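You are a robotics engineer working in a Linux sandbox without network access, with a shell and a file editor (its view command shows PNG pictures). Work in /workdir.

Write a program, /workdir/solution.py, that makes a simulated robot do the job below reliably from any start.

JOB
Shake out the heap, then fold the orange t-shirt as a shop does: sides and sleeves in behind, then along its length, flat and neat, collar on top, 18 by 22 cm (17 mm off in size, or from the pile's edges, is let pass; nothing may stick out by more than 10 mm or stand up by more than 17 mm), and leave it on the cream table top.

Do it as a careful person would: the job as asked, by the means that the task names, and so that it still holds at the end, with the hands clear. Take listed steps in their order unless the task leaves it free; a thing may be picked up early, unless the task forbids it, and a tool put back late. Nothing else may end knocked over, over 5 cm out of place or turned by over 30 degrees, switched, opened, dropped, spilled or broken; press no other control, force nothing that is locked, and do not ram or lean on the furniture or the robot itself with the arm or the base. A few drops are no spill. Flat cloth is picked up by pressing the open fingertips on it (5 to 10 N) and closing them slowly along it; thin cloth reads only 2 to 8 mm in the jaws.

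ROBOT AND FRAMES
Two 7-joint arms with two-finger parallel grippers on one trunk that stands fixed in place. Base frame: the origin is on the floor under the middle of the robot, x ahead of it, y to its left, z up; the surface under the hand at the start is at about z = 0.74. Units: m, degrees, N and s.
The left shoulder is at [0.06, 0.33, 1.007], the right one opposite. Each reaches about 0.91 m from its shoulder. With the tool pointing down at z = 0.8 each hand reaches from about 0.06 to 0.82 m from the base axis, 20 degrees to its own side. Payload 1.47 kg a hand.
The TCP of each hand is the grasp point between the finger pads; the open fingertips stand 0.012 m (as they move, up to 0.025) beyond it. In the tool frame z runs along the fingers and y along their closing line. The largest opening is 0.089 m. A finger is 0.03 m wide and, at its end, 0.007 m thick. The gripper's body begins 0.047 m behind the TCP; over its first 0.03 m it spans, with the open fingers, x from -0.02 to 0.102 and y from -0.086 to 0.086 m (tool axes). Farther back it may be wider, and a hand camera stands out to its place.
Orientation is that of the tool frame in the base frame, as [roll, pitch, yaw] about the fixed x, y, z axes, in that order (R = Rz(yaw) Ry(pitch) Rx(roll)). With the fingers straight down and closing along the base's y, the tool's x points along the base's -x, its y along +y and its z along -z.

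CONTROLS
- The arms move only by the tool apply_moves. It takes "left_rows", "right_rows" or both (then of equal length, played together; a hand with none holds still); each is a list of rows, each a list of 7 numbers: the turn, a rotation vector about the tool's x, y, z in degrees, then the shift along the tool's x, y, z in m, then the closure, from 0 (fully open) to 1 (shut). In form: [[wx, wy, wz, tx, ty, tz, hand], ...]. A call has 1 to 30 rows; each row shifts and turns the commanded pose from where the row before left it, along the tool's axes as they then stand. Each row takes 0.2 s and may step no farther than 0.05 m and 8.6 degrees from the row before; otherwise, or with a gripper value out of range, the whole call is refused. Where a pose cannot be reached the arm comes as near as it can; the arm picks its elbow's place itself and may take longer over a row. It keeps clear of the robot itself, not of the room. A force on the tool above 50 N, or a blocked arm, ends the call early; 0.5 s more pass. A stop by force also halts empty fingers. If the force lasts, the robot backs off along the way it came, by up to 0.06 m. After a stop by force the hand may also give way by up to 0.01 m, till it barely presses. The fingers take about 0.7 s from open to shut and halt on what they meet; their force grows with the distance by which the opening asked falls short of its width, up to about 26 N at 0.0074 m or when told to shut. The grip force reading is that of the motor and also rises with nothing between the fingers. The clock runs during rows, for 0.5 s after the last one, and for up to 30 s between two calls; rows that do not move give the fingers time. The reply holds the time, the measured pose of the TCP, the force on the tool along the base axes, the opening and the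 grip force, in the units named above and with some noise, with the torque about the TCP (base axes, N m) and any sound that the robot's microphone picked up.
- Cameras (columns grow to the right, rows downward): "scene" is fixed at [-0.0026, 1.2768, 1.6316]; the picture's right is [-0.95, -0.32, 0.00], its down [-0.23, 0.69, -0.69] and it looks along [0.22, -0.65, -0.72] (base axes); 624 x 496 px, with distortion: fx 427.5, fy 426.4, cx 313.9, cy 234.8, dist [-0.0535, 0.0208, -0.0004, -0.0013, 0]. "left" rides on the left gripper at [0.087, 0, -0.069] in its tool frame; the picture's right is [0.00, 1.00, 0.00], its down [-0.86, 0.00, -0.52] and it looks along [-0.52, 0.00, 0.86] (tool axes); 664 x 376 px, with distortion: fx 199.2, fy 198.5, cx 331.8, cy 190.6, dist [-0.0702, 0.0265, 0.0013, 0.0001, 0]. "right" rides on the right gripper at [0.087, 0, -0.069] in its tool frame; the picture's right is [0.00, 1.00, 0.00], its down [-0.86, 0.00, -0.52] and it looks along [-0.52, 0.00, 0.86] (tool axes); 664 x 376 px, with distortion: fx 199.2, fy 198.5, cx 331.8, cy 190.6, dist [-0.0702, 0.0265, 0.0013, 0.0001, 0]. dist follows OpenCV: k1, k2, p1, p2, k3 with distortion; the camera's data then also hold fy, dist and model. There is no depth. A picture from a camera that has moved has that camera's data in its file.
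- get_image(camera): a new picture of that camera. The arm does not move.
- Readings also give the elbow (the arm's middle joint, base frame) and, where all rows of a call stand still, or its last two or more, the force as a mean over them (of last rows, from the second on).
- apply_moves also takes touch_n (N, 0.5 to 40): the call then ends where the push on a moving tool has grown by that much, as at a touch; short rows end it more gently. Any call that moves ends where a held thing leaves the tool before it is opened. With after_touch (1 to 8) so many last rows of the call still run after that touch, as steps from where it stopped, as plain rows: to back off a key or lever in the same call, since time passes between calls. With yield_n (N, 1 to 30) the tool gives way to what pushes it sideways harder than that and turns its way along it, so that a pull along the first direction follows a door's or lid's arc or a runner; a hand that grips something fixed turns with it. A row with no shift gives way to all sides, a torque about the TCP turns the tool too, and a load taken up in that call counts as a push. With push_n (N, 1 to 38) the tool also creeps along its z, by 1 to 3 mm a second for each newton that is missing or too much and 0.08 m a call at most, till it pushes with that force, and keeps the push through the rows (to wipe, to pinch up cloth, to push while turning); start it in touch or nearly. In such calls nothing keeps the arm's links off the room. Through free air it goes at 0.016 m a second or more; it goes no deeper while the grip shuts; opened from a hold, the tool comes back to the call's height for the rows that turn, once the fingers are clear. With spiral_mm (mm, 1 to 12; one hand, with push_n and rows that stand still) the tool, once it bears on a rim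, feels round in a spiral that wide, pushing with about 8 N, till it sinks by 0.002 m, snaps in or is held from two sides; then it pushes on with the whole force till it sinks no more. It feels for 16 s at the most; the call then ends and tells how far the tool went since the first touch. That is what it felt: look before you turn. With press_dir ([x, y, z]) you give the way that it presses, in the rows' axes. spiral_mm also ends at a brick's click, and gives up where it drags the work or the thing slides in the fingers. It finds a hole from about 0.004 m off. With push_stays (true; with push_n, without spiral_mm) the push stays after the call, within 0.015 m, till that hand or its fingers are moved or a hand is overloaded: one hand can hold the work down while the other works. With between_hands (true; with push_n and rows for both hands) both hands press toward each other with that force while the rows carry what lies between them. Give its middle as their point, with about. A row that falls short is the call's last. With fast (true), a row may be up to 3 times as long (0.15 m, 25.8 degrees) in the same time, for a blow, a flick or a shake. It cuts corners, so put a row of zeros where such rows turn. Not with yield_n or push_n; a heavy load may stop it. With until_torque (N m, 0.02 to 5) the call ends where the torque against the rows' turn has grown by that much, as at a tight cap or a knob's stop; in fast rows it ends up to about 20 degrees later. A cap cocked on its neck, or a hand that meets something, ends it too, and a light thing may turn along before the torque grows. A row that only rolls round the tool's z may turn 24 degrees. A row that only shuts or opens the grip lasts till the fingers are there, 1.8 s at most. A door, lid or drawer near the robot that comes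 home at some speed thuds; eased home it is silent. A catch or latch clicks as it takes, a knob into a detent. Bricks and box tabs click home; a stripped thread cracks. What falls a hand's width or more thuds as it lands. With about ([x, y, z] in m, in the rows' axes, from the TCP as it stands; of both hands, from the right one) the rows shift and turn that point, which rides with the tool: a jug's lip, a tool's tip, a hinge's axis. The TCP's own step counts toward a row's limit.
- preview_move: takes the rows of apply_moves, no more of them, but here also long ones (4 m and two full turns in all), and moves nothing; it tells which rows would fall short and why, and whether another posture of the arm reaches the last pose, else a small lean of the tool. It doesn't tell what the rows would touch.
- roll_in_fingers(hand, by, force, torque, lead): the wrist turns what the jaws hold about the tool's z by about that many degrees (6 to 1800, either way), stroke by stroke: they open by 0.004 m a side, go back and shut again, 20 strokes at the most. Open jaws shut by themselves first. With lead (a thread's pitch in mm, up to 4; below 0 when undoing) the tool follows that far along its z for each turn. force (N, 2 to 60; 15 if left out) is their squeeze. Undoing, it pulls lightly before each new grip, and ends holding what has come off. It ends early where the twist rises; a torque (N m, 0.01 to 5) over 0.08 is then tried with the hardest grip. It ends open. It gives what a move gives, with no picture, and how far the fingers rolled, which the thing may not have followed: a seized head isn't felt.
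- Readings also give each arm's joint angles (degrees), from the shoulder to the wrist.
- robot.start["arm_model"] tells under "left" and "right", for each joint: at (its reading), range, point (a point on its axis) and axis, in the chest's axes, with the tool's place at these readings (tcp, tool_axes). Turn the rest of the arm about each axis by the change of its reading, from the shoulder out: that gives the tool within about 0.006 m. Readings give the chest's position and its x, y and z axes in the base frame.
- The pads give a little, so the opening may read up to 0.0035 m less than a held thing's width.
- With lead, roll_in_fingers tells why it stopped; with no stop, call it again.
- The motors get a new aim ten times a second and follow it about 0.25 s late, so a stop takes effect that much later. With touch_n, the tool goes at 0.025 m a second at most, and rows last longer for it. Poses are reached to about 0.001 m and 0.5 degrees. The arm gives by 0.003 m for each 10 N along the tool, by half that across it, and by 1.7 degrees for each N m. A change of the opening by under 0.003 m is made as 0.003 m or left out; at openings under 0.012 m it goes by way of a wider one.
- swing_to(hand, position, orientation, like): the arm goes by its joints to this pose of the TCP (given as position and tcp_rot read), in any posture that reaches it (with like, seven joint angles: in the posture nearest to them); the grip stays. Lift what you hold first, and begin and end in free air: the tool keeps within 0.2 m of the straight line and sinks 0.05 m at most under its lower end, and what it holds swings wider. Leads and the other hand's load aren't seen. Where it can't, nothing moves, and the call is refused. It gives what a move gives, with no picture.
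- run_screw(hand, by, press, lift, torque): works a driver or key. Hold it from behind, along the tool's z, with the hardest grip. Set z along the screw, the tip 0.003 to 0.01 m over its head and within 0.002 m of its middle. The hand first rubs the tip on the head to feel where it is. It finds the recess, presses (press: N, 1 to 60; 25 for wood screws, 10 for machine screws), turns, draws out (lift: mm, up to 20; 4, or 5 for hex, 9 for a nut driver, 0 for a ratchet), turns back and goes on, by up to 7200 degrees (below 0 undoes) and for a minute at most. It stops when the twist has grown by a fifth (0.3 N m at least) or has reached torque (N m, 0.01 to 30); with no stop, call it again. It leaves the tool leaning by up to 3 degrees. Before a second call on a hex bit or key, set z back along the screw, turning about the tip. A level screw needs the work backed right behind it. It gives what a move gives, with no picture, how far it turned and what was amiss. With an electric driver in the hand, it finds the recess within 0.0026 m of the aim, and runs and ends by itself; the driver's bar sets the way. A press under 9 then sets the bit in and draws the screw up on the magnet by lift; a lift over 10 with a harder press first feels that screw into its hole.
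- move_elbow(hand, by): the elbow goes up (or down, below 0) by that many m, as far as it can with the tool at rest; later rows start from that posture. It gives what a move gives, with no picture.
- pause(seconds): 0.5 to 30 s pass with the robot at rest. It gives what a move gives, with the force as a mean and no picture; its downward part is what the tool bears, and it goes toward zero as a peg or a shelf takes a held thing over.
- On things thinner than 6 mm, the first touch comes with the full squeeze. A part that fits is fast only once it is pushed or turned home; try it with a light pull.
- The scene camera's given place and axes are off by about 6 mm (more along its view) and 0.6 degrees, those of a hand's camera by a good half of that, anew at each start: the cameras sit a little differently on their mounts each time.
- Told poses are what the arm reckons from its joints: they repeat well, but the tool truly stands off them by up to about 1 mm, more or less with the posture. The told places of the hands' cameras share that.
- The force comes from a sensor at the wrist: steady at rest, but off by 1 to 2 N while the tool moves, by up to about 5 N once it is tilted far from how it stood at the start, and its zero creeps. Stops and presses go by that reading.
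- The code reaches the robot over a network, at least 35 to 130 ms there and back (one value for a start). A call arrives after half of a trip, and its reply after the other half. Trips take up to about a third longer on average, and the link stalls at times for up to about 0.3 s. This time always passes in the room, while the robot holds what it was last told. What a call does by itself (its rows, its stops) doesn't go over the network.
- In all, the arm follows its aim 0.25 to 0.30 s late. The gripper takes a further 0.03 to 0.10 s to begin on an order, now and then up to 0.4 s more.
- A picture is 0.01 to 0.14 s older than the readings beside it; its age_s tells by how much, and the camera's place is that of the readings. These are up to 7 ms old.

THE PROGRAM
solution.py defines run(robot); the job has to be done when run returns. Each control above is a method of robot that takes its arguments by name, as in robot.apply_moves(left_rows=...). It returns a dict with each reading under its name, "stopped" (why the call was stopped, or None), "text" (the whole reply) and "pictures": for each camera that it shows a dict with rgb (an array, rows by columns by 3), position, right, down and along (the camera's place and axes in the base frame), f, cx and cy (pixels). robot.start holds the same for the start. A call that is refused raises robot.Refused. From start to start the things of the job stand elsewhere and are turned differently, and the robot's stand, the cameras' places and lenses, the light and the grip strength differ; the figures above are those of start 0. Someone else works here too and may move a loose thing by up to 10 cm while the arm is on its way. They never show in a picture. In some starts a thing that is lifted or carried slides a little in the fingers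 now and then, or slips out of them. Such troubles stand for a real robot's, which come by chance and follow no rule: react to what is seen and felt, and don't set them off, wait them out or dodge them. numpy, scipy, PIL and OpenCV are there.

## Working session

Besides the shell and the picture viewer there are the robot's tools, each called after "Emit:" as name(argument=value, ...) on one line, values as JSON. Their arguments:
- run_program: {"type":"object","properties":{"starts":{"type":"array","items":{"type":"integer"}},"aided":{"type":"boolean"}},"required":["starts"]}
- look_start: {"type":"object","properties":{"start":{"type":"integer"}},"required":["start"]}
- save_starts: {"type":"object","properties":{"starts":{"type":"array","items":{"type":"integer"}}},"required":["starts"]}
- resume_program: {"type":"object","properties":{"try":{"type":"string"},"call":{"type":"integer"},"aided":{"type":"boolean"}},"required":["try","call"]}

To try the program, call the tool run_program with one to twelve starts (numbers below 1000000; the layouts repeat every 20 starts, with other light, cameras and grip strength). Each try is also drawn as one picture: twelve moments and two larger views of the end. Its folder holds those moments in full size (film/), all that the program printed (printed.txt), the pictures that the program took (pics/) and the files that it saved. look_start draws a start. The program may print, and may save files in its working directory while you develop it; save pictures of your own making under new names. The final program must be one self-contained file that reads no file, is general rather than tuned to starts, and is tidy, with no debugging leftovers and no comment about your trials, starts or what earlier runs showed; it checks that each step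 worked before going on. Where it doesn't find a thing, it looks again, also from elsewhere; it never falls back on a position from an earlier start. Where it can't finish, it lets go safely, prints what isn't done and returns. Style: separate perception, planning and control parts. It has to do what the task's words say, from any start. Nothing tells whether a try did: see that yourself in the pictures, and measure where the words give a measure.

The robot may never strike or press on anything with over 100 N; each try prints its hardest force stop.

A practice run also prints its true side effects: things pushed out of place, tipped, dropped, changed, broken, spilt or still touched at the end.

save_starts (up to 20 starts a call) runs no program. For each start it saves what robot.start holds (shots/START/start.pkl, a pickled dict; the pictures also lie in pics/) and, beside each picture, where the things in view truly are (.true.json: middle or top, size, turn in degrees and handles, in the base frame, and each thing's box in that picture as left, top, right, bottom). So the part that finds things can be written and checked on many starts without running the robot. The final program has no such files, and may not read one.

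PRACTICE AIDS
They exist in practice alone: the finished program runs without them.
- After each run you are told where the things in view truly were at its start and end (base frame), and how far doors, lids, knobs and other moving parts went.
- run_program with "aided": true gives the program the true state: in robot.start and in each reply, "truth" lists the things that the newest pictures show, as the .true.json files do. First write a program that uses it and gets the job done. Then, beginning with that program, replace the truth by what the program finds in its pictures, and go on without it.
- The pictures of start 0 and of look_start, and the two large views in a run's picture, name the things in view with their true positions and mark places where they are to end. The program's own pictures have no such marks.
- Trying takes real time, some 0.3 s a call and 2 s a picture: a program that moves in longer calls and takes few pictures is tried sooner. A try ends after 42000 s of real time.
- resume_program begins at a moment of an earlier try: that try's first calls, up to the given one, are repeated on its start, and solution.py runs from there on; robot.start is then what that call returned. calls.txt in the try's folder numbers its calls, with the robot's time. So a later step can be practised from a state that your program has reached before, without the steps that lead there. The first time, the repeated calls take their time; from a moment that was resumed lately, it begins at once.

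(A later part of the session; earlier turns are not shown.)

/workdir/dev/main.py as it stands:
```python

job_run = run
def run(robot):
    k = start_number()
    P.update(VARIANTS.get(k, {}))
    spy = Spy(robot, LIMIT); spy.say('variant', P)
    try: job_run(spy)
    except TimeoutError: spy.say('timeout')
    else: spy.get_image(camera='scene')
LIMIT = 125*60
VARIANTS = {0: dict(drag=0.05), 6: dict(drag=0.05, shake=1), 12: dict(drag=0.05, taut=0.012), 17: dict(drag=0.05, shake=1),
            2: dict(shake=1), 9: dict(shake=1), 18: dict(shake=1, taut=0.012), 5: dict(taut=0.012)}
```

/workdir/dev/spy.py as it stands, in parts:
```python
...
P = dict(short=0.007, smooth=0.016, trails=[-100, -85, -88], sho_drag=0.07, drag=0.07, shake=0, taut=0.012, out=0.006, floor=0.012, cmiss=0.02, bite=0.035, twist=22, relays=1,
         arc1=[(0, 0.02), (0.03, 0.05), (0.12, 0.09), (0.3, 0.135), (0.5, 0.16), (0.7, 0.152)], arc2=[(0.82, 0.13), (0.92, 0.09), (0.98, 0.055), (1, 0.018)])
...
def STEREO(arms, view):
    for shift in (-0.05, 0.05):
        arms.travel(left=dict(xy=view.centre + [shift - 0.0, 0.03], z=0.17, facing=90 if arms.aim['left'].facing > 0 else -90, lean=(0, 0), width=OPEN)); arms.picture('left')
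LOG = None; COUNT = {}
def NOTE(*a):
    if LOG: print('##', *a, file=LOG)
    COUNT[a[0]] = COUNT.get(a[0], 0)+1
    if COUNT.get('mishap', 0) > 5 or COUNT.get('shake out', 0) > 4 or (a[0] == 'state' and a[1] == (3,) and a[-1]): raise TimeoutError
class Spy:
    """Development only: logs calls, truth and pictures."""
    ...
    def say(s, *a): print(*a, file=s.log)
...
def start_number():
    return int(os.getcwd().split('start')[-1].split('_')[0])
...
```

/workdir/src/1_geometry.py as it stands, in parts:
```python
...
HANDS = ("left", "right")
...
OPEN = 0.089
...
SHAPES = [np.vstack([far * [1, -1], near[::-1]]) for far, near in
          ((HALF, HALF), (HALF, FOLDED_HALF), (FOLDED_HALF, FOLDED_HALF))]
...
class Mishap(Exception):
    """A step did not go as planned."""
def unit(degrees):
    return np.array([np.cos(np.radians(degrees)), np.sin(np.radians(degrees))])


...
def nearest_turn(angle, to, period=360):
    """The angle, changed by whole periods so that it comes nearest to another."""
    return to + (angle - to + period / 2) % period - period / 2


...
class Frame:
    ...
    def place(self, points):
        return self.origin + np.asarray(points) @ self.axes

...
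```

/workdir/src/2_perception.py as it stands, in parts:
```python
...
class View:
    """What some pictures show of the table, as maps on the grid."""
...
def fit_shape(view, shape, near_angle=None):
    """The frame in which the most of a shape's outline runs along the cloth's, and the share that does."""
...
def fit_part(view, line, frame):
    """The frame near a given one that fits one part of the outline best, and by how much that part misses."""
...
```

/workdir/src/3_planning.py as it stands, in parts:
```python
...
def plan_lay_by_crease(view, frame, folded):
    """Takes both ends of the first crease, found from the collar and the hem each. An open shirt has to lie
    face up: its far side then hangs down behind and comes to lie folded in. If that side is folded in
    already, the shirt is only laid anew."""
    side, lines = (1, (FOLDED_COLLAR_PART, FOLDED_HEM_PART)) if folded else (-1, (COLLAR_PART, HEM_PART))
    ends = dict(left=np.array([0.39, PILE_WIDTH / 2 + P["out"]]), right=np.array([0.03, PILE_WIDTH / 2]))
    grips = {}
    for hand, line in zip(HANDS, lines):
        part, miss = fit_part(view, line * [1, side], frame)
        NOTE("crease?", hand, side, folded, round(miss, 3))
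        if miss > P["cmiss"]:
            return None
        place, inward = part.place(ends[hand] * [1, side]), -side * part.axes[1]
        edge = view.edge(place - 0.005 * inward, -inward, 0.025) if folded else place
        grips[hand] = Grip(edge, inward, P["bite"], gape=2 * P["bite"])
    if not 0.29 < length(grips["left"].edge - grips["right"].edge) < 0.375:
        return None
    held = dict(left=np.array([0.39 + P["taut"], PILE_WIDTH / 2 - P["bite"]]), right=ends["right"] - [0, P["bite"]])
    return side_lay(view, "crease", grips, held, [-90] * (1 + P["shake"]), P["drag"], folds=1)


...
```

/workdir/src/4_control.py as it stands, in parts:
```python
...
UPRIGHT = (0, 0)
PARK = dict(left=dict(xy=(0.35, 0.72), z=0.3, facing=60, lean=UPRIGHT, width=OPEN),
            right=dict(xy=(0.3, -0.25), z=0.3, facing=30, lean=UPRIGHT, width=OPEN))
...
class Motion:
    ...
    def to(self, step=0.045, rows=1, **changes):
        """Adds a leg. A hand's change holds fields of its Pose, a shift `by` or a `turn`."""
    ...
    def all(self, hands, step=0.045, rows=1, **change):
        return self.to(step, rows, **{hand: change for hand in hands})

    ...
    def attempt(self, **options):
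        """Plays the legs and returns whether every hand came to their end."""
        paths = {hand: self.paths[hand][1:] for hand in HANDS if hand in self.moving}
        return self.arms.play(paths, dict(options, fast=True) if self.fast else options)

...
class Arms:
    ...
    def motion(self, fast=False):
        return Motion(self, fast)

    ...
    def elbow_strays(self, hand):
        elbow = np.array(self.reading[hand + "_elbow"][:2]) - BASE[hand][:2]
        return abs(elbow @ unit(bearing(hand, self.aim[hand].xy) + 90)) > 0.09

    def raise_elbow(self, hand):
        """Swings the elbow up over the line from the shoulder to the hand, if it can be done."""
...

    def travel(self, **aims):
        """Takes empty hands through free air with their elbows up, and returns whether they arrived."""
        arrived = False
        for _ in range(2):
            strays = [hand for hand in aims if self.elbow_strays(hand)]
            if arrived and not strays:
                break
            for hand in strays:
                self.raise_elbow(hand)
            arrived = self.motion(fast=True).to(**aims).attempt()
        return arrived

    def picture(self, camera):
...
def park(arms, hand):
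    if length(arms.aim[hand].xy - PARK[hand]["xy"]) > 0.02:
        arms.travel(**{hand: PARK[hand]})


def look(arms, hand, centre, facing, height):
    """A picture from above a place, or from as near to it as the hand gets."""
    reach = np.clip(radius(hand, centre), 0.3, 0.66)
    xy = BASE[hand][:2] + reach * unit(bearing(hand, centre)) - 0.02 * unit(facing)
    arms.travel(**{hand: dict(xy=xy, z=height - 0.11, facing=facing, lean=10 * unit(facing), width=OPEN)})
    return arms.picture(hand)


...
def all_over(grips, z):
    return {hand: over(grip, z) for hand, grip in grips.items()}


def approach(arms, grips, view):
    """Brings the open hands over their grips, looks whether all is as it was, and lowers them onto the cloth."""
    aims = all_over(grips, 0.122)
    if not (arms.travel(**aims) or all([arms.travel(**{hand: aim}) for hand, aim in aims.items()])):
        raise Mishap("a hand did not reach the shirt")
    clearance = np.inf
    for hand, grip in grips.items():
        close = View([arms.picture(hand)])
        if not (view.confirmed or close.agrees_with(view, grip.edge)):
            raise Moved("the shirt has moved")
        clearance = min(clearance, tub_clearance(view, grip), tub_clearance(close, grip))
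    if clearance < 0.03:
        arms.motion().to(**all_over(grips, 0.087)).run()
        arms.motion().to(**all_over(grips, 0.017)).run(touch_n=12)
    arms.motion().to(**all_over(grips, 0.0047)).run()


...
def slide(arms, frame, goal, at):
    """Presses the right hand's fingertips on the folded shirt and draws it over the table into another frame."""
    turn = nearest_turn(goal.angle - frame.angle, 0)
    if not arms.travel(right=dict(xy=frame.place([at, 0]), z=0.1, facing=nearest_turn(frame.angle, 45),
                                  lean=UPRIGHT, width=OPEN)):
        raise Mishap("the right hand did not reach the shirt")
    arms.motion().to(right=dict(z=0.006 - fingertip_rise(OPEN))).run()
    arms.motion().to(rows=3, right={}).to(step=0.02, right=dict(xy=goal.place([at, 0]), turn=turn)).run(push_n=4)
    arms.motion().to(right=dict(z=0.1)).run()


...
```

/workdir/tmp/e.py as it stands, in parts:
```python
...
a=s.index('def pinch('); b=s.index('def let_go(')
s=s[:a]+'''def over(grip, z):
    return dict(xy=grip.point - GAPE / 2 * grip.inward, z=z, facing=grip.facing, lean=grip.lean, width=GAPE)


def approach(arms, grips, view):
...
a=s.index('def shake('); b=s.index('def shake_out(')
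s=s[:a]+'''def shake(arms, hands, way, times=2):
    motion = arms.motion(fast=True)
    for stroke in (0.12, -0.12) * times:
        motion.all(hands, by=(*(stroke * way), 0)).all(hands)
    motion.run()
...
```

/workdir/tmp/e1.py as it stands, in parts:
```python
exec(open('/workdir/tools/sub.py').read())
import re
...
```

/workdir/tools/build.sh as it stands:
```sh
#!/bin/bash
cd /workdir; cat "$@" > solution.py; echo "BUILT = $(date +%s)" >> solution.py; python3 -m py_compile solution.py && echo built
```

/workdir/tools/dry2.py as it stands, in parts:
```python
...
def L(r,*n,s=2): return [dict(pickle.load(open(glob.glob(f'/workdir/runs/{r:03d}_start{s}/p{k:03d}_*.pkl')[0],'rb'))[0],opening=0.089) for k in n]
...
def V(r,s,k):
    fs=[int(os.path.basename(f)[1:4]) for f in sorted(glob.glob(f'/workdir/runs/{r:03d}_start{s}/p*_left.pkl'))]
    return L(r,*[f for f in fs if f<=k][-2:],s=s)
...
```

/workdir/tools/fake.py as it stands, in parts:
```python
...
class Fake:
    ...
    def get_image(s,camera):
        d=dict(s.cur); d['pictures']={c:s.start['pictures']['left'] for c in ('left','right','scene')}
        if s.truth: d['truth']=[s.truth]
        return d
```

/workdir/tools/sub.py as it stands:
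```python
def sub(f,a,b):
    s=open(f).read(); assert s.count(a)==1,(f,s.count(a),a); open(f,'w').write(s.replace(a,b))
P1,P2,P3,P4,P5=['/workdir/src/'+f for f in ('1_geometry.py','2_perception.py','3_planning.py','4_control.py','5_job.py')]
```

View /workdir/tmp/a.png

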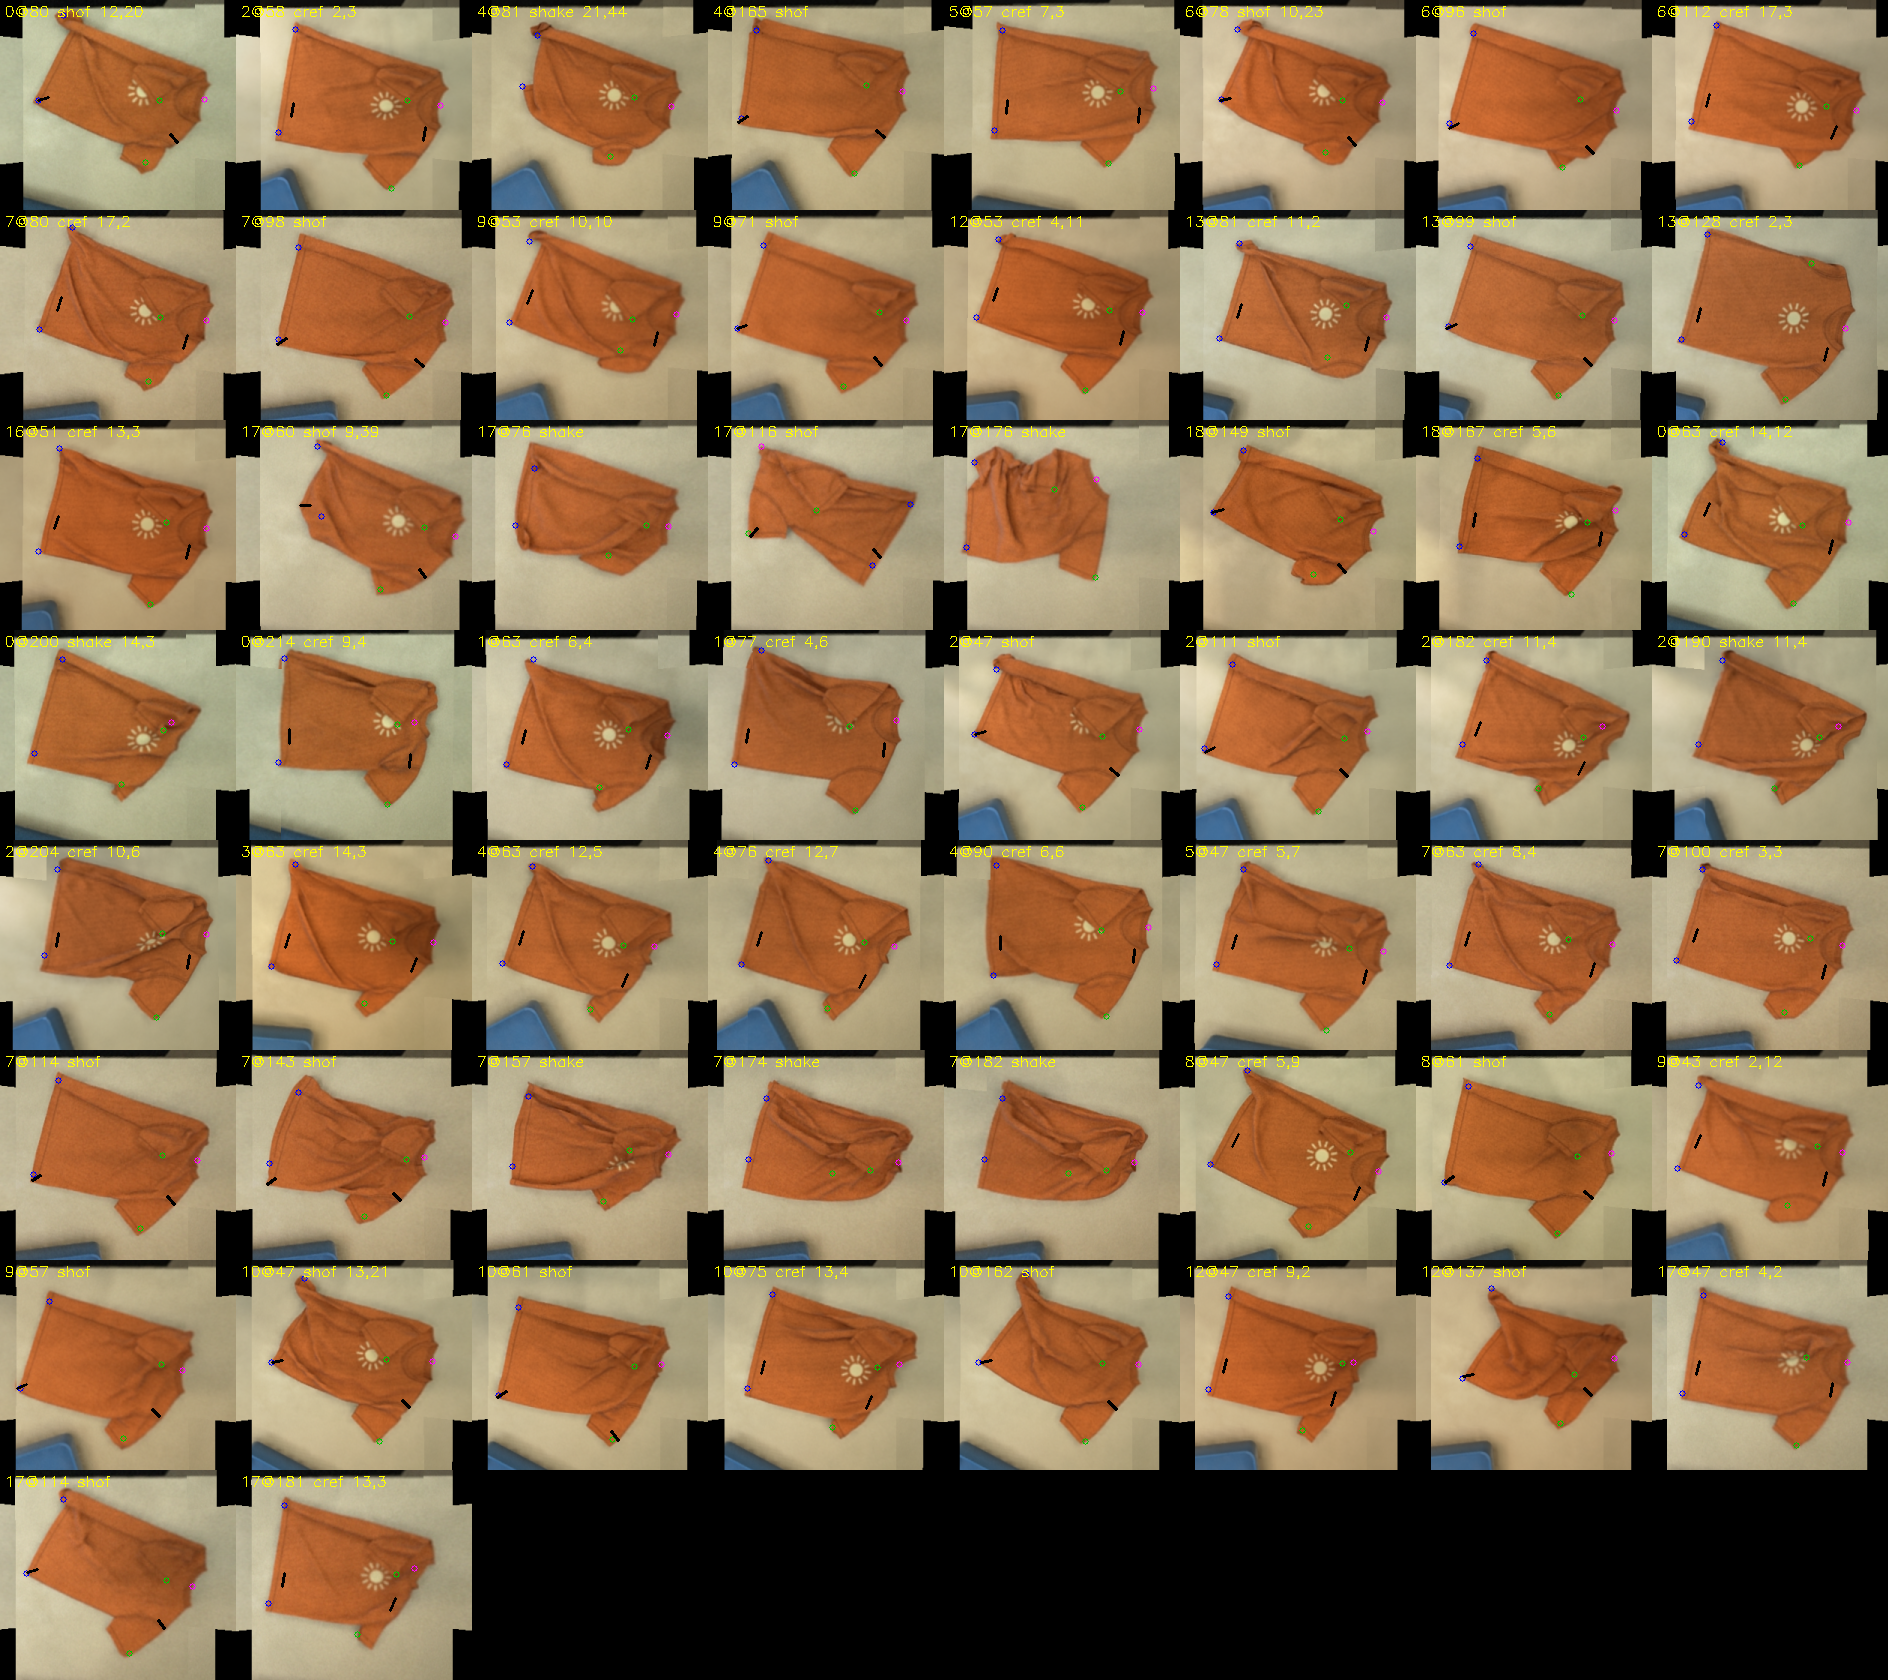

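```bash
cd /workdir; python3 - <<'E'
exec(open('/workdir/tools/sub.py').read())
sub(P3,'''    for hand, line in zip(HANDS, lines):
        part, miss = fit_part(view, line * [1, side], frame)
        NOTE("crease?", hand, side, folded, round(miss, 3))
        if miss > P["cmiss"]:''','''    for hand, line, limit in zip(HANDS, lines, (0.02, 0.025)):
        part, miss = fit_part(view, line * [1, side], frame)
        NOTE("crease?", hand, side, folded, round(miss, 3))
        if miss > limit:''')
s=open('tools/dry2.py').read()
i=s.index('seq=['); j=s.index('\n',i)
s=s[:i]+'''def T(ps,a,b):
    from scipy.spatial.transform import Rotation as R
    r=R.from_euler('z',b.angle-a.angle,degrees=True)
    return [dict(p,position=r.apply(np.array(p['position'])-[*a.origin,0])+[*b.origin,0],**{k:r.apply(p[k]) for k in ('right','down','along')}) for p in ps]
strip=V(29,5,164); f=S.fit_shape(S.View(strip,0.005),S.SHAPES[2],75)[0]
seq=[L(6,*n[:2]),V(29,2,42),V(29,2,58),V(29,5,106),V(29,5,140),V(29,5,155),T(strip,f,S.LENGTH_FOLD_PLACE),V(29,5,181)]
S.room_wanted=lambda *a: float(os.environ.get('BACK',0))'''+s[j:]
open('tools/dry2.py','w').write(s)
open('dev/main.py','w').write('''

job_run = run
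def run(robot):
    k = start_number()
    P.update(VARIANTS.get(k, {}))
    spy = Spy(robot, LIMIT); spy.say('variant', P)
    try: job_run(spy)
    except TimeoutError: spy.say('timeout')
    else: spy.get_image(camera='scene')
LIMIT = 100*60
VARIANTS = {}
''')
E
grep -n "pic left\|## state" runs/029_start5/log.txt | cut -c1-40 | tail -8; tools/build.sh src/[1-5]_*.py dev/spy.py dev/main.py; BACK=0.1 python3 tools/dry2.py ik | cut -c1-200 | tail -120
```

```text
195:## state (2,) 0.0769 False the shirt
199:166 pic left [[0.351, -0.106, 0.744]
206:173 pic left [[0.38, -0.042, 0.751],
213:179 pic left [[0.389, -0.051, 0.75],
215:181 pic left [[0.389, -0.051, 0.75],
217:183 pic left [[0.389, -0.051, 0.75],
219:185 pic left [[0.389, -0.051, 0.75],
221:## state (3,) 0.0395 True None
built
21 apply 12r 1/3.0 t33.0 l[0.52,0.46,1.174] F0.0 w4.0 q[-10,4,-7,78,0,98,-6] e[0.06,0.33,1.3] r[0.517,0.048,1.174] F0.0 w4.0 q[11,29,50,54,-24,96,63] e[0.1,-0.3,1.3]  
22 apply 3r 0/1.2 t34.2 l[0.52,0.56,1.174] F0.0 w4.0 q[-18,13,-11,66,2,101,-18] e[0.06,0.33,1.3]  
23 apply 1r 0/0.8 t35.0 l[0.52,0.552,1.174] F0.0 w4.0 q[-17,12,-11,68,2,100,-18] e[0.06,0.33,1.3] r[0.517,0.048,1.174] F0.0 w4.0 q[11,29,50,54,-24,96,63] e[0.1,-0.3,1.3]  
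24 apply 8r 1/2.2 t37.2 l[0.515,0.55,1.174] F0.0 w4.0 q[-17,-3,-9,91,1,79,-16] e[0.06,0.33,1.3] r[0.512,0.044,1.172] F0.0 w4.0 q[5,5,38,87,-6,65,56] e[0.1,-0.3,1.3]  
25 apply 20r 2/4.6 t41.8 l[0.26,0.552,0.772] F0.0 w4.0 q[-29,-7,-21,164,-6,23,-34] e[0.06,0.33,1.3] r[0.26,0.05,0.772] F0.0 w4.0 q[25,17,36,137,-19,31,89] e[0.1,-0.3,1.3]  
26 apply 8r 1/2.2 t44.0 l[0.252,0.599,0.866] F0.0 w40.0 q[-35,-19,-20,153,-9,45,-38] e[0.06,0.33,1.3] r[0.25,0.003,0.866] F0.0 w40.0 q[26,-9,35,143,8,45,67] e[0.1,-0.3,1.3]  
27 apply 3r 0/1.2 t45.2 r[0.3,-0.25,1.064] F0.0 w89.0 q[56,-51,-23,137,-18,91,11] e[0.1,-0.3,1.3]  
28 apply 4r 1/1.4 t46.6 l[0.44,0.256,1.154] F0.0 w89.0 q[-66,-35,56,99,19,99,79] e[0.06,0.33,1.3]  
29 pic left [[0.663, 0.384, 0.741], [0.591, 0.375, 0.741], [0.534, 0.477, 0.741], [0.639, 0.302, 0.741]] [0.5, 0.401, 0.745] 0.851 0.2
30 apply 9r 1/2.4 t49.0 l[0.44,0.304,1.154] F0.0 w89.0 q[-11,-17,7,104,12,94,-94] e[0.06,0.33,1.3]  
31 pic left [[0.663, 0.384, 0.741], [0.591, 0.375, 0.741], [0.534, 0.477, 0.741], [0.639, 0.302, 0.741]] [0.5, 0.401, 0.745] 0.851 0.2
## state () 0.1041 False the shirt is not folded
## side lay shoulder Frame(origin=array([0.388, 0.12 ]), angle=np.float64(75.0)) 0.07
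32 apply 3r 0/1.2 t50.2 l[0.534,0.312,0.885] F0.0 w50.0 q[-7,7,10,123,-1,50,-79] e[0.06,0.33,1.3] r[0.263,0.051,0.885] F0.0 w50.0 q[68,-1,-6,132,0,48,76] e[0.1,-0.3,1.3]  
33 pic left [[0.663, 0.384, 0.741], [0.591, 0.375, 0.741], [0.534, 0.477, 0.741], [0.639, 0.302, 0.741]] [0.5, 0.401, 0.745] 0.851 0.2
34 pic right [[0.663, 0.384, 0.741], [0.591, 0.375, 0.741], [0.534, 0.477, 0.741], [0.639, 0.302, 0.741]] [0.5, 0.401, 0.745] 0.851 0.2
35 apply 3r 0/1.2 t51.4 l[0.534,0.312,0.767] F0.0 w50.0 q[-5,20,7,128,-5,32,-76] e[0.06,0.33,1.3] r[0.263,0.051,0.767] F0.0 w50.0 q[63,14,-1,137,0,29,76] e[0.1,-0.3,1.3]  
36 apply 8r 0/2.2 t53.6 l[0.509,0.308,0.767] F0.0 w4.0 q[-5,17,8,133,-4,30,-76] e[0.06,0.33,1.3] r[0.269,0.075,0.767] F0.0 w4.0 q[63,18,0,132,0,30,77] e[0.1,-0.3,1.3]  
37 apply 11r 1/2.8 t56.4 l[0.611,0.394,1.187] F0.0 w4.0 q[-9,20,3,56,-1,100,-59] e[0.06,0.33,1.3] r[0.462,0.07,1.137] F0.0 w4.0 q[48,24,-6,58,2,99,29] e[0.1,-0.3,1.3]  
38 apply 4r 0/1.4 t57.8 l[0.604,0.393,1.185] F0.0 w4.0 q[-8,-1,0,89,2,71,-61] e[0.06,0.33,1.3] r[0.46,0.069,1.137] F0.0 w4.0 q[48,13,-3,74,-1,85,30] e[0.1,-0.3,1.3]  
39 apply 3r 0/1.2 t59.0 l[0.625,0.462,1.18] F0.0 w4.0 q[-12,22,-2,55,1,96,-67] e[0.06,0.33,1.3] r[0.557,0.104,1.222] F0.0 w4.0 q[44,23,-4,54,2,76,26] e[0.1,-0.3,1.3]  
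40 apply 4r 0/1.4 t60.4 l[0.618,0.461,1.178] F0.0 w4.0 q[-10,0,-3,91,2,63,-67] e[0.06,0.33,1.3] r[0.553,0.101,1.219] F0.0 w4.0 q[42,8,-1,84,-2,48,28] e[0.1,-0.3,1.3]  
41 apply 22r 2/5.0 t65.4 l[0.366,0.509,0.772] F0.0 w4.0 q[-20,2,-11,153,1,25,-84] e[0.06,0.33,1.3] r[0.26,0.165,0.772] F0.0 w4.0 q[62,28,6,114,-5,38,57] e[0.1,-0.3,1.3]  
42 apply 8r 1/2.2 t67.6 l[0.404,0.538,0.866] F0.0 w40.0 q[-20,-4,-11,140,-1,44,-83] e[0.06,0.33,1.3] r[0.272,0.118,0.866] F0.0 w40.0 q[58,12,7,120,-2,48,51] e[0.1,-0.3,1.3]  
43 apply 4r 0/1.4 t69.0 r[0.3,-0.25,1.064] F0.0 w89.0 q[46,-48,-17,137,-13,89,4] e[0.1,-0.3,1.3]  
44 apply 3r 0/1.2 t70.2 l[0.444,0.353,1.154] F0.0 w89.0 q[-7,-15,-3,102,9,95,-99] e[0.06,0.33,1.3]  
45 pic left [[0.663, 0.384, 0.741], [0.591, 0.375, 0.741], [0.534, 0.477, 0.741], [0.639, 0.302, 0.741]] [0.5, 0.401, 0.745] 0.851 0.2
46 apply 9r 1/2.4 t72.6 l[0.444,0.305,1.154] F0.0 w89.0 q[-43,-21,40,102,4,94,86] e[0.06,0.33,1.3]  
47 pic left [[0.663, 0.384, 0.741], [0.591, 0.375, 0.741], [0.534, 0.477, 0.741], [0.639, 0.302, 0.741]] [0.5, 0.401, 0.745] 0.851 0.2
## state (0,) 0.1232 True the shirt is not folded
## crease? left -1 False 0.002
## crease? right -1 False 0.003
## side lay crease Frame(origin=array([0.33, 0.11]), angle=np.float64(77.0)) 0.07
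48 apply 4r 0/1.4 t74.0 l[0.553,0.498,0.88] F0.0 w70.0 q[-47,17,31,112,-11,53,70] e[0.06,0.33,1.3] r[0.49,0.147,0.88] F0.0 w70.0 q[51,38,-5,77,3,65,-34] e[0.1,-0.3,1.3]  
49 pic left [[0.663, 0.384, 0.741], [0.591, 0.375, 0.741], [0.534, 0.477, 0.741], [0.639, 0.302, 0.741]] [0.5, 0.401, 0.745] 0.851 0.2
50 pic right [[0.663, 0.384, 0.741], [0.591, 0.375, 0.741], [0.534, 0.477, 0.741], [0.639, 0.302, 0.741]] [0.5, 0.401, 0.745] 0.851 0.2
51 apply 3r 1/1.2 t75.2 l[0.553,0.498,0.763] F0.0 w70.0 q[-42,30,24,116,-20,38,76] e[0.06,0.33,1.3] r[0.49,0.147,0.763] F0.0 w70.0 q[49,48,-1,82,1,51,-33] e[0.1,-0.3,1.3]  
52 apply 8r 0/2.2 t77.4 l[0.519,0.503,0.767] F0.0 w4.0 q[-46,25,25,124,-18,35,74] e[0.06,0.33,1.3] r[0.455,0.153,0.767] F0.0 w4.0 q[52,44,-1,88,1,48,-30] e[0.1,-0.3,1.3]  
53 apply 13r 1/3.2 t80.6 l[0.724,0.429,1.117] F0.0 w4.0 q[-27,33,32,56,-19,78,78] e[0.06,0.33,1.3] r[0.64,0.063,1.117] F0.0 w4.0 q[37,33,-5,54,3,72,-45] e[0.1,-0.3,1.3]  
54 apply 16r 1/3.8 t84.4 l[0.367,0.514,0.776] F0.0 w4.0 q[-53,2,22,152,-2,26,49] e[0.06,0.33,1.3] r[0.283,0.152,0.776] F0.0 w4.0 q[63,27,2,114,-2,38,-12] e[0.1,-0.3,1.3]  
55 apply 8r 1/2.2 t86.6 l[0.32,0.524,0.87] F0.0 w40.0 q[-52,-21,15,154,8,46,36] e[0.06,0.33,1.3] r[0.236,0.162,0.87] F0.0 w40.0 q[67,16,4,113,-1,51,-7] e[0.1,-0.3,1.3]  
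56 apply 4r 0/1.4 t88.0 r[0.3,-0.25,1.064] F0.0 w89.0 q[40,-47,-14,138,-10,88,1] e[0.1,-0.3,1.3]  
57 apply 3r 0/1.2 t89.2 l[0.379,0.297,1.134] F0.0 w89.0 q[-44,-39,37,115,12,95,78] e[0.06,0.33,1.3]  
58 pic left [[0.663, 0.384, 0.741], [0.591, 0.375, 0.741], [0.534, 0.477, 0.741], [0.639, 0.302, 0.741]] [0.5, 0.401, 0.745] 0.851 0.2
59 apply 9r 1/2.4 t91.6 l[0.379,0.345,1.134] F0.0 w89.0 q[2,-29,-8,116,6,93,-96] e[0.06,0.33,1.3]  
60 pic left [[0.663, 0.384, 0.741], [0.591, 0.375, 0.741], [0.534, 0.477, 0.741], [0.639, 0.302, 0.741]] [0.5, 0.401, 0.745] 0.851 0.2
## state (1,) 0.1125 False the shirt is not folded
## fold? 1 Frame(origin=array([0.34341101, 0.11223701]), angle=77.46273415586376) 1.0 True hem5 collar7 fold+4 seam-8 slv-16 sh-4 exc21
61 apply 9r 1/2.4 t94.0 l[0.64,0.362,0.885] F0.0 w50.0 q[4,26,-9,97,5,58,71] e[0.06,0.33,1.3] r[0.499,0.09,0.885] F0.0 w50.0 q[49,31,-7,89,4,61,-36] e[0.1,-0.3,1.3]  
62 pic left [[0.663, 0.384, 0.741], [0.591, 0.375, 0.741], [0.534, 0.477, 0.741], [0.639, 0.302, 0.741]] [0.5, 0.401, 0.745] 0.851 0.2
63 pic right [[0.663, 0.384, 0.741], [0.591, 0.375, 0.741], [0.534, 0.477, 0.741], [0.639, 0.302, 0.741]] [0.5, 0.401, 0.745] 0.851 0.2
64 apply 1r 0/0.8 t94.8 l[0.64,0.362,0.85] F0.0 w50.0 q[4,28,-9,99,5,53,71] e[0.06,0.33,1.3] r[0.499,0.09,0.85] F0.0 w50.0 q[49,33,-7,91,4,56,-36] e[0.1,-0.3,1.3]  
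65 apply 2r 1/1.0 t95.8 l[0.64,0.362,0.78] F0.0 w50.0 q[4,35,-8,101,6,44,70] e[0.06,0.33,1.3] r[0.499,0.09,0.78] F0.0 w50.0 q[49,39,-6,93,5,48,-37] e[0.1,-0.3,1.3]  
66 apply 1r 0/0.8 t96.6 l[0.64,0.362,0.767] F0.0 w50.0 q[4,36,-8,101,7,43,70] e[0.06,0.33,1.3] r[0.499,0.09,0.767] F0.0 w50.0 q[49,41,-6,93,5,46,-37] e[0.1,-0.3,1.3]  
67 apply 8r 0/2.2 t98.8 l[0.616,0.367,0.767] F0.0 w4.0 q[4,33,-8,108,7,40,69] e[0.06,0.33,1.3] r[0.474,0.095,0.767] F0.0 w4.0 q[51,38,-6,97,5,44,-35] e[0.1,-0.3,1.3]  
68 apply 6r 1/1.8 t100.6 l[0.464,0.401,0.868] F0.0 w4.0 q[2,-3,-12,138,-1,45,68] e[0.06,0.33,1.3] r[0.423,0.107,0.806] F0.0 w4.0 q[55,30,-6,104,4,46,-30] e[0.1,-0.3,1.3]  
69 apply 4r 0/1.4 t102.0 l[0.385,0.419,0.778] F0.0 w4.0 q[-1,-2,-15,156,-1,25,63] e[0.06,0.33,1.3] r[0.395,0.113,0.775] F0.0 w4.0 q[57,31,-5,108,4,41,-27] e[0.1,-0.3,1.3]  
70 apply 8r 1/2.2 t104.2 l[0.352,0.426,0.872] F0.0 w40.0 q[-9,-24,-9,157,-5,47,64] e[0.06,0.33,1.3] r[0.363,0.12,0.869] F0.0 w40.0 q[61,20,-5,108,2,52,-23] e[0.1,-0.3,1.3]  
71 apply 4r 0/1.4 t105.6 r[0.3,-0.25,1.064] F0.0 w89.0 q[37,-46,-12,138,-9,88,-1] e[0.1,-0.3,1.3]  
72 apply 2r 0/1.0 t106.6 l[0.39,0.299,1.084] F0.0 w89.0 q[-6,-28,14,124,-4,85,97] e[0.06,0.33,1.3]  
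73 pic left [[0.663, 0.384, 0.741], [0.591, 0.375, 0.741], [0.534, 0.477, 0.741], [0.639, 0.302, 0.741]] [0.5, 0.401, 0.745] 0.851 0.2
74 apply 9r 1/2.4 t109.0 l[0.39,0.348,1.084] F0.0 w89.0 q[41,-37,-36,124,-11,86,-79] e[0.06,0.33,1.3]  
75 pic left [[0.663, 0.384, 0.741], [0.591, 0.375, 0.741], [0.534, 0.477, 0.741], [0.639, 0.302, 0.741]] [0.5, 0.401, 0.745] 0.851 0.2
## state (2, 1) 0.1155 False the shirt is not folded
## fold? 2 Frame(origin=array([0.33787445, 0.12070486]), angle=76.96423765344166) 1.0 False hem3 collar7 fold+3 fold-102 exc160
## fold? 1 Frame(origin=array([0.3406596 , 0.11965377]), angle=76.9548343006375) 1.0 True hem3 collar7 fold+6 seam-10 slv-7 sh-7 exc15
76 apply 9r 1/2.4 t111.4 l[0.647,0.37,0.885] F0.0 w50.0 q[33,36,-47,93,29,64,55] e[0.06,0.33,1.3] r[0.502,0.096,0.885] F0.0 w50.0 q[47,32,-4,87,2,61,-34] e[0.1,-0.3,1.3]  
77 pic left [[0.663, 0.384, 0.741], [0.591, 0.375, 0.741], [0.534, 0.477, 0.741], [0.639, 0.302, 0.741]] [0.5, 0.401, 0.745] 0.851 0.2
78 pic right [[0.663, 0.384, 0.741], [0.591, 0.375, 0.741], [0.534, 0.477, 0.741], [0.639, 0.302, 0.741]] [0.5, 0.401, 0.745] 0.851 0.2
79 apply 1r 0/0.8 t112.2 l[0.647,0.37,0.85] F0.0 w50.0 q[32,38,-45,95,31,59,54] e[0.06,0.33,1.3] r[0.502,0.096,0.85] F0.0 w50.0 q[47,34,-4,89,3,57,-35] e[0.1,-0.3,1.3]  
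80 apply 2r 1/1.0 t113.2 l[0.647,0.37,0.78] F0.0 w50.0 q[29,44,-40,97,35,52,52] e[0.06,0.33,1.3] r[0.502,0.096,0.78] F0.0 w50.0 q[47,40,-4,91,3,48,-35] e[0.1,-0.3,1.3]  
81 apply 1r 0/0.8 t114.0 l[0.647,0.37,0.767] F0.0 w50.0 q[28,46,-39,97,36,50,51] e[0.06,0.33,1.3] r[0.502,0.096,0.767] F0.0 w50.0 q[47,42,-4,91,3,47,-35] e[0.1,-0.3,1.3]  
82 apply 8r 0/2.2 t116.2 l[0.623,0.376,0.767] F0.0 w4.0 q[30,42,-40,104,36,48,50] e[0.06,0.33,1.3] r[0.477,0.101,0.767] F0.0 w4.0 q[49,39,-3,95,3,45,-33] e[0.1,-0.3,1.3]  
83 apply 6r 1/1.8 t118.0 l[0.461,0.413,0.874] F0.0 w4.0 q[40,-6,-52,138,-6,46,70] e[0.06,0.33,1.3] r[0.416,0.115,0.812] F0.0 w4.0 q[54,30,-3,103,2,47,-27] e[0.1,-0.3,1.3]  
84 apply 4r 0/1.4 t119.4 l[0.376,0.433,0.778] F0.0 w4.0 q[36,-4,-55,157,-8,25,64] e[0.06,0.33,1.3] r[0.383,0.123,0.775] F0.0 w4.0 q[56,31,-2,108,2,41,-24] e[0.1,-0.3,1.3]  
85 apply 8r 1/2.2 t121.6 l[0.344,0.44,0.872] F0.0 w40.0 q[11,-29,-33,157,-20,50,72] e[0.06,0.33,1.3] r[0.351,0.13,0.869] F0.0 w40.0 q[59,20,-2,108,1,52,-20] e[0.1,-0.3,1.3]  
86 apply 4r 0/1.4 t123.0 r[0.3,-0.25,1.064] F0.0 w89.0 q[36,-46,-12,138,-8,88,-1] e[0.1,-0.3,1.3]  
87 apply 3r 0/1.2 t124.2 l[0.39,0.306,1.084] F0.0 w89.0 q[18,-28,-5,124,-12,86,104] e[0.06,0.33,1.3]  
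88 pic left [[0.663, 0.384, 0.741], [0.591, 0.375, 0.741], [0.534, 0.477, 0.741], [0.639, 0.302, 0.741]] [0.5, 0.401, 0.745] 0.851 0.2
89 apply 9r 1/2.4 t126.6 l[0.39,0.355,1.084] F0.0 w89.0 q[66,-53,-47,122,-28,94,-62] e[0.06,0.33,1.3]  
90 pic left [[0.663, 0.384, 0.741], [0.591, 0.375, 0.741], [0.534, 0.477, 0.741], [0.639, 0.302, 0.741]] [0.5, 0.401, 0.745] 0.851 0.2
## state (2, 1) 0.0762 False the shirt is not folded
## fold? 2 Frame(origin=array([0.33970888, 0.11857134]), angle=77.00999979100817) 1.0 True hem6 collar9 fold+3 fold-5 exc11
91 apply 4r 0/1.4 t128.0 r[0.357,0.192,0.864] F0.0 w89.0 q[56,31,5,92,-3,57,-15] e[0.1,-0.3,1.3]  
92 apply 3r 0/1.2 t129.2 r[0.357,0.192,0.758] F0.0 w89.0 q[57,40,4,95,-4,44,-14] e[0.1,-0.3,1.3]  
93 apply 16r 0/3.8 t133.0 r[0.317,-0.048,0.758] F0.0 w89.0 q[45,9,2,148,-1,24,-33] e[0.1,-0.3,1.3]  
94 apply 3r 0/1.2 t134.2 r[0.317,-0.048,0.864] F0.0 w89.0 q[44,-8,4,144,1,44,-34] e[0.1,-0.3,1.3]  
95 apply 3r 0/1.2 t135.4 r[0.3,-0.25,1.064] F0.0 w89.0 q[23,-45,-3,138,-2,87,-9] e[0.1,-0.3,1.3]  
96 apply 2r 0/1.0 t136.4 l[0.339,0.116,1.084] F0.0 w89.0 q[78,-37,-33,127,-13,78,-39] e[0.06,0.33,1.3]  
97 pic left [[0.663, 0.384, 0.741], [0.591, 0.375, 0.741], [0.534, 0.477, 0.741], [0.639, 0.302, 0.741]] [0.5, 0.401, 0.745] 0.851 0.2
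98 apply 9r 1/2.4 t138.8 l[0.339,0.068,1.084] F0.0 w89.0 q[22,-14,22,110,-2,90,133] e[0.06,0.33,1.3]  
99 pic left [[0.663, 0.384, 0.741], [0.591, 0.375, 0.741], [0.534, 0.477, 0.741], [0.639, 0.302, 0.741]] [0.5, 0.401, 0.745] 0.851 0.2
## state (2,) 0.0768 False the shirt is not folded
## fold? 2 Frame(origin=array([ 0.30509477, -0.12181667]), angle=81.05417549616614) 1.0 True hem5 collar9 fold+5 fold-5 exc9
## back 0.1
100 apply 13r 1/3.2 t142.0 l[0.296,0.286,0.885] F0.0 w50.0 q[72,-75,-55,162,-53,86,-110] e[0.06,0.33,1.3] r[0.437,0.281,0.884] F0.0 w50.0 q[52,54,12,53,-10,69,71] e[0.1,-0.3,1.3]  
101 pic left [[0.663, 0.384, 0.741], [0.591, 0.375, 0.741], [0.534, 0.477, 0.741], [0.639, 0.302, 0.741]] [0.5, 0.401, 0.745] 0.851 0.2
102 pic right [[0.663, 0.384, 0.741], [0.591, 0.375, 0.741], [0.534, 0.477, 0.741], [0.639, 0.302, 0.741]] [0.5, 0.401, 0.745] 0.851 0.2
103 apply 3r 1/1.2 t143.2 l[0.296,0.286,0.767] F0.0 w50.0 q[75,-70,-85,168,-81,71,-105] e[0.06,0.33,1.3] r[0.438,0.281,0.767] F0.0 w50.0 q[53,63,10,55,-10,58,71] e[0.1,-0.3,1.3]  
104 apply 8r 0/2.2 t145.4 l[0.302,0.262,0.767] F0.0 w4.0 q[83,-69,-86,166,-80,70,-99] e[0.06,0.33,1.3] r[0.434,0.256,0.767] F0.0 w4.0 q[51,56,10,68,-10,53,71] e[0.1,-0.3,1.3]  
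105 apply 16r 2/3.8 t149.2 l[0.283,0.142,0.916] F0.0 w4.0 q[110,-67,-57,151,-51,84,-112] e[0.06,0.33,1.3] r[0.412,0.117,0.916] F0.0 w4.0 q[38,22,16,97,-7,61,65] e[0.1,-0.3,1.3]  
106 pic left [[0.663, 0.384, 0.741], [0.591, 0.375, 0.741], [0.534, 0.477, 0.741], [0.639, 0.302, 0.741]] [0.5, 0.401, 0.745] 0.851 0.2
107 pic right [[0.663, 0.384, 0.741], [0.591, 0.375, 0.741], [0.534, 0.477, 0.741], [0.639, 0.302, 0.741]] [0.5, 0.401, 0.745] 0.851 0.2
## hem Frame(origin=array([ 0.32064482, -0.02303309]), angle=81.05417549616614) Frame(origin=array([0.52894546, 0.31797242]), angle=59.88682577749819) [ 0.3692 -0.1527]
108 apply 6r 1/1.8 t151.0 l[0.268,0.048,0.782] F0.0 w4.0 q[141,-38,-93,149,-58,46,-116] e[0.06,0.33,1.3] r[0.396,0.014,0.782] F0.0 w4.0 q[33,20,13,126,-7,35,60] e[0.1,-0.3,1.3]  
109 apply 20r 2/4.6 t155.6 l[0.263,0.039,0.86] F0.0 w84.0 q[128,-39,-72,146,-45,57,-121] e[0.06,0.33,1.3] r[0.395,0.004,0.86] F0.0 w84.0 q[31,9,14,125,-3,46,56] e[0.1,-0.3,1.3]  
110 apply 3r 0/1.2 t156.8 r[0.3,-0.25,1.064] F0.0 w89.0 q[32,-46,-9,138,-6,88,-4] e[0.1,-0.3,1.3]  
111 apply 6r 1/1.8 t158.6 l[0.338,0.11,0.974] F0.0 w89.0 q[86,-40,-45,143,-23,62,-33] e[0.06,0.33,1.3]  
112 pic left [[0.663, 0.384, 0.741], [0.591, 0.375, 0.741], [0.534, 0.477, 0.741], [0.639, 0.302, 0.741]] [0.5, 0.401, 0.745] 0.851 0.2
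113 apply 9r 1/2.4 t161.0 l[0.338,0.061,0.974] F0.0 w89.0 q[3,-14,42,126,2,72,132] e[0.06,0.33,1.3]  
114 pic left [[0.663, 0.384, 0.741], [0.591, 0.375, 0.741], [0.534, 0.477, 0.741], [0.639, 0.302, 0.741]] [0.5, 0.401, 0.745] 0.851 0.2
115 apply 1r 0/0.8 t161.8 l[0.306,0.074,0.934] F0.0 w89.0 q[9,-25,35,142,16,59,123] e[0.06,0.33,1.3]  
116 pic left [[0.663, 0.384, 0.741], [0.591, 0.375, 0.741], [0.534, 0.477, 0.741], [0.639, 0.302, 0.741]] [0.5, 0.401, 0.745] 0.851 0.2
117 apply 1r 0/0.8 t162.6 l[0.406,0.074,0.934] F0.0 w89.0 q[3,-6,33,128,4,57,123] e[0.06,0.33,1.3]  
118 pic left [[0.663, 0.384, 0.741], [0.591, 0.375, 0.741], [0.534, 0.477, 0.741], [0.639, 0.302, 0.741]] [0.5, 0.401, 0.745] 0.851 0.2
## pile 0.189 0.216 0.006 -0.007
## state (3,) 0.0376 True None
119 apply 6r 0/1.8 t164.4 l[0.35,0.72,1.064] F0.0 w89.0 q[-24,2,-30,99,1,79,6] e[0.06,0.33,1.3]  
120 pic scene [[0.663, 0.384, 0.741], [0.591, 0.375, 0.741], [0.534, 0.477, 0.741], [0.639, 0.302, 0.741]] [0.5, 0.401, 0.745] 0.851 0.2
```

```bash
cd /workdir; python3 - <<'E'
exec(open('/workdir/tools/sub.py').read())
sub(P4,'''    aims = all_over(grips, 0.122)
    if not (arms.travel(**aims) or all([arms.travel(**{hand: aim}) for hand, aim in aims.items()])):
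        raise Mishap("a hand did not reach the shirt")
''','''    for hand, aim in all_over(grips, 0.122).items():
        if not arms.travel(hand, **aim):
            raise Mishap(f"the {hand} hand did not reach the shirt")
''')
sub(P4,'''    def travel(self, **aims):
        """Takes empty hands through free air with their elbows up, and returns whether they arrived."""
        arrived = False
        for _ in range(2):
            strays = [hand for hand in aims if self.elbow_strays(hand)]
            if arrived and not strays:
                break
            for hand in strays:
                self.raise_elbow(hand)
            arrived = self.motion(fast=True).to(**aims).attempt()
        return arrived
''','''    def travel(self, hand, **aim):
        """Takes an empty hand through free air with its elbow up, and returns whether it arrived."""
        arrived = False
        for _ in range(2):
            if self.elbow_strays(hand):
                self.raise_elbow(hand)
            elif arrived:
                break
            arrived = self.motion(fast=True).to(**{hand: aim}).attempt()
        return arrived
''')
sub(P4,"arms.travel(**{hand: PARK[hand]})","arms.travel(hand, **PARK[hand])")
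sub(P4,"arms.travel(**{hand: dict(xy=xy, z=height - 0.11, facing=facing, lean=10 * unit(facing), width=OPEN)})","arms.travel(hand, xy=xy, z=height - 0.11, facing=facing, lean=10 * unit(facing), width=OPEN)")
sub(P4,'''    if not arms.travel(right=dict(xy=frame.place([at, 0]), z=0.1, facing=nearest_turn(frame.angle, 45),
                                  lean=UPRIGHT, width=OPEN)):''','''    facing = nearest_turn(frame.angle, 45)
    if not arms.travel("right", xy=frame.place([at, 0]), z=0.1, facing=facing, lean=UPRIGHT, width=OPEN):''')
sub('dev/spy.py',"arms.travel(left=dict(xy=view.centre + [shift - 0.0, 0.03], z=0.17, facing=90 if arms.aim['left'].facing > 0 else -90, lean=(0, 0), width=OPEN));","arms.travel('left', xy=view.centre + [shift - 0.0, 0.03], z=0.17, facing=90 if arms.aim['left'].facing > 0 else -90, lean=(0, 0), width=OPEN);")
sub('dev/main.py',"VARIANTS = {}","VARIANTS = {k: dict(bite=0.028) for k in (1, 8, 11, 15)}")
E
grep -n "travel(" src/*.py; tools/build.sh src/[1-5]_*.py dev/spy.py dev/main.py; BACK=0.0 python3 tools/dry2.py ik | cut -c1-200 | grep -v " pic " | tail -22
```

```text
src/4_control.py:143:    def travel(self, hand, **aim):
src/4_control.py:163:        arms.travel(hand, **PARK[hand])
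src/4_control.py:170:    arms.travel(hand, xy=xy, z=height - 0.11, facing=facing, lean=10 * unit(facing), width=OPEN)
src/4_control.py:200:        if not arms.travel(hand, **aim):
src/4_control.py:352:    if not arms.travel("right", xy=frame.place([at, 0]), z=0.1, facing=facing, lean=UPRIGHT, width=OPEN):
built
100 apply 2r 0/1.0 t141.6 l[0.339,0.116,1.084] F0.0 w89.0 q[78,-37,-33,127,-13,78,-39] e[0.06,0.33,1.3]  
102 apply 9r 1/2.4 t144.0 l[0.339,0.068,1.084] F0.0 w89.0 q[12,-15,31,110,0,90,131] e[0.06,0.33,1.3]  
## state (2,) 0.0768 False the shirt is not folded
## fold? 2 Frame(origin=array([ 0.30509477, -0.12181667]), angle=81.05417549616614) 1.0 True hem5 collar9 fold+5 fold-5 exc9
## back 0.0
104 apply 13r 1/3.2 t147.2 l[0.296,0.286,0.885] F0.0 w50.0 q[65,-67,-52,163,-47,78,-116] e[0.06,0.33,1.3]  
105 apply 5r 0/1.6 t148.8 r[0.437,0.281,0.884] F0.0 w50.0 q[55,53,7,53,-6,68,70] e[0.1,-0.3,1.3]  
108 apply 3r 1/1.2 t150.0 l[0.296,0.286,0.767] F0.0 w50.0 q[73,-56,-82,168,-75,58,-108] e[0.06,0.33,1.3] r[0.438,0.281,0.767] F0.0 w50.0 q[55,62,6,55,-6,58,70] e[0.1,-0.3,1.3]  
109 apply 8r 0/2.2 t152.2 l[0.302,0.262,0.767] F0.0 w4.0 q[81,-54,-83,166,-74,57,-102] e[0.06,0.33,1.3] r[0.434,0.256,0.767] F0.0 w4.0 q[54,56,6,68,-6,52,70] e[0.1,-0.3,1.3]  
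110 apply 10r 1/2.6 t154.8 l[0.267,0.043,0.916] F0.0 w4.0 q[120,-38,-59,142,-36,65,-114] e[0.06,0.33,1.3] r[0.397,0.018,0.916] F0.0 w4.0 q[48,6,-2,119,0,56,55] e[0.1,-0.3,1.3]  
## hem Frame(origin=array([ 0.30509477, -0.12181667]), angle=81.05417549616614) Frame(origin=array([0.46644613, 0.41695201]), angle=101.64662774269323) [ 0.5573 -0.0756]
113 apply 6r 1/1.8 t156.6 l[0.252,-0.051,0.782] F0.0 w4.0 q[114,18,-50,137,25,34,-166] e[0.06,0.33,1.3] r[0.381,-0.085,0.782] F0.0 w4.0 q[43,8,-5,143,2,29,45] e[0.1,-0.3,1.3]  
114 apply 20r 1/4.6 t161.2 l[0.247,-0.06,0.86] F0.0 w84.0 q[117,3,-53,134,3,44,-149] e[0.06,0.33,1.3] r[0.379,-0.095,0.86] F0.0 w84.0 q[42,-4,-5,141,-1,43,46] e[0.1,-0.3,1.3]  
115 apply 3r 0/1.2 t162.4 r[0.3,-0.25,1.064] F0.0 w89.0 q[42,-47,-15,138,-11,88,2] e[0.1,-0.3,1.3]  
116 apply 6r 0/1.8 t164.2 l[0.322,0.011,0.974] F0.0 w89.0 q[88,-21,-37,135,-8,54,-34] e[0.06,0.33,1.3]  
118 apply 9r 1/2.4 t166.6 l[0.322,-0.037,0.974] F0.0 w89.0 q[86,3,-29,111,-4,74,148] e[0.06,0.33,1.3]  
120 apply 1r 0/0.8 t167.4 l[0.306,0.074,0.934] F0.0 w89.0 q[78,-23,-29,142,-13,59,147] e[0.06,0.33,1.3]  
122 apply 1r 0/0.8 t168.2 l[0.406,0.074,0.934] F0.0 w89.0 q[75,-7,-38,128,-5,57,130] e[0.06,0.33,1.3]  
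## pile 0.189 0.216 0.006 -0.007
## state (3,) 0.0376 True None
124 apply 6r 1/1.8 t170.0 l[0.35,0.72,1.064] F0.0 w89.0 q[53,-41,-78,97,-40,93,36] e[0.06,0.33,1.3]  
```

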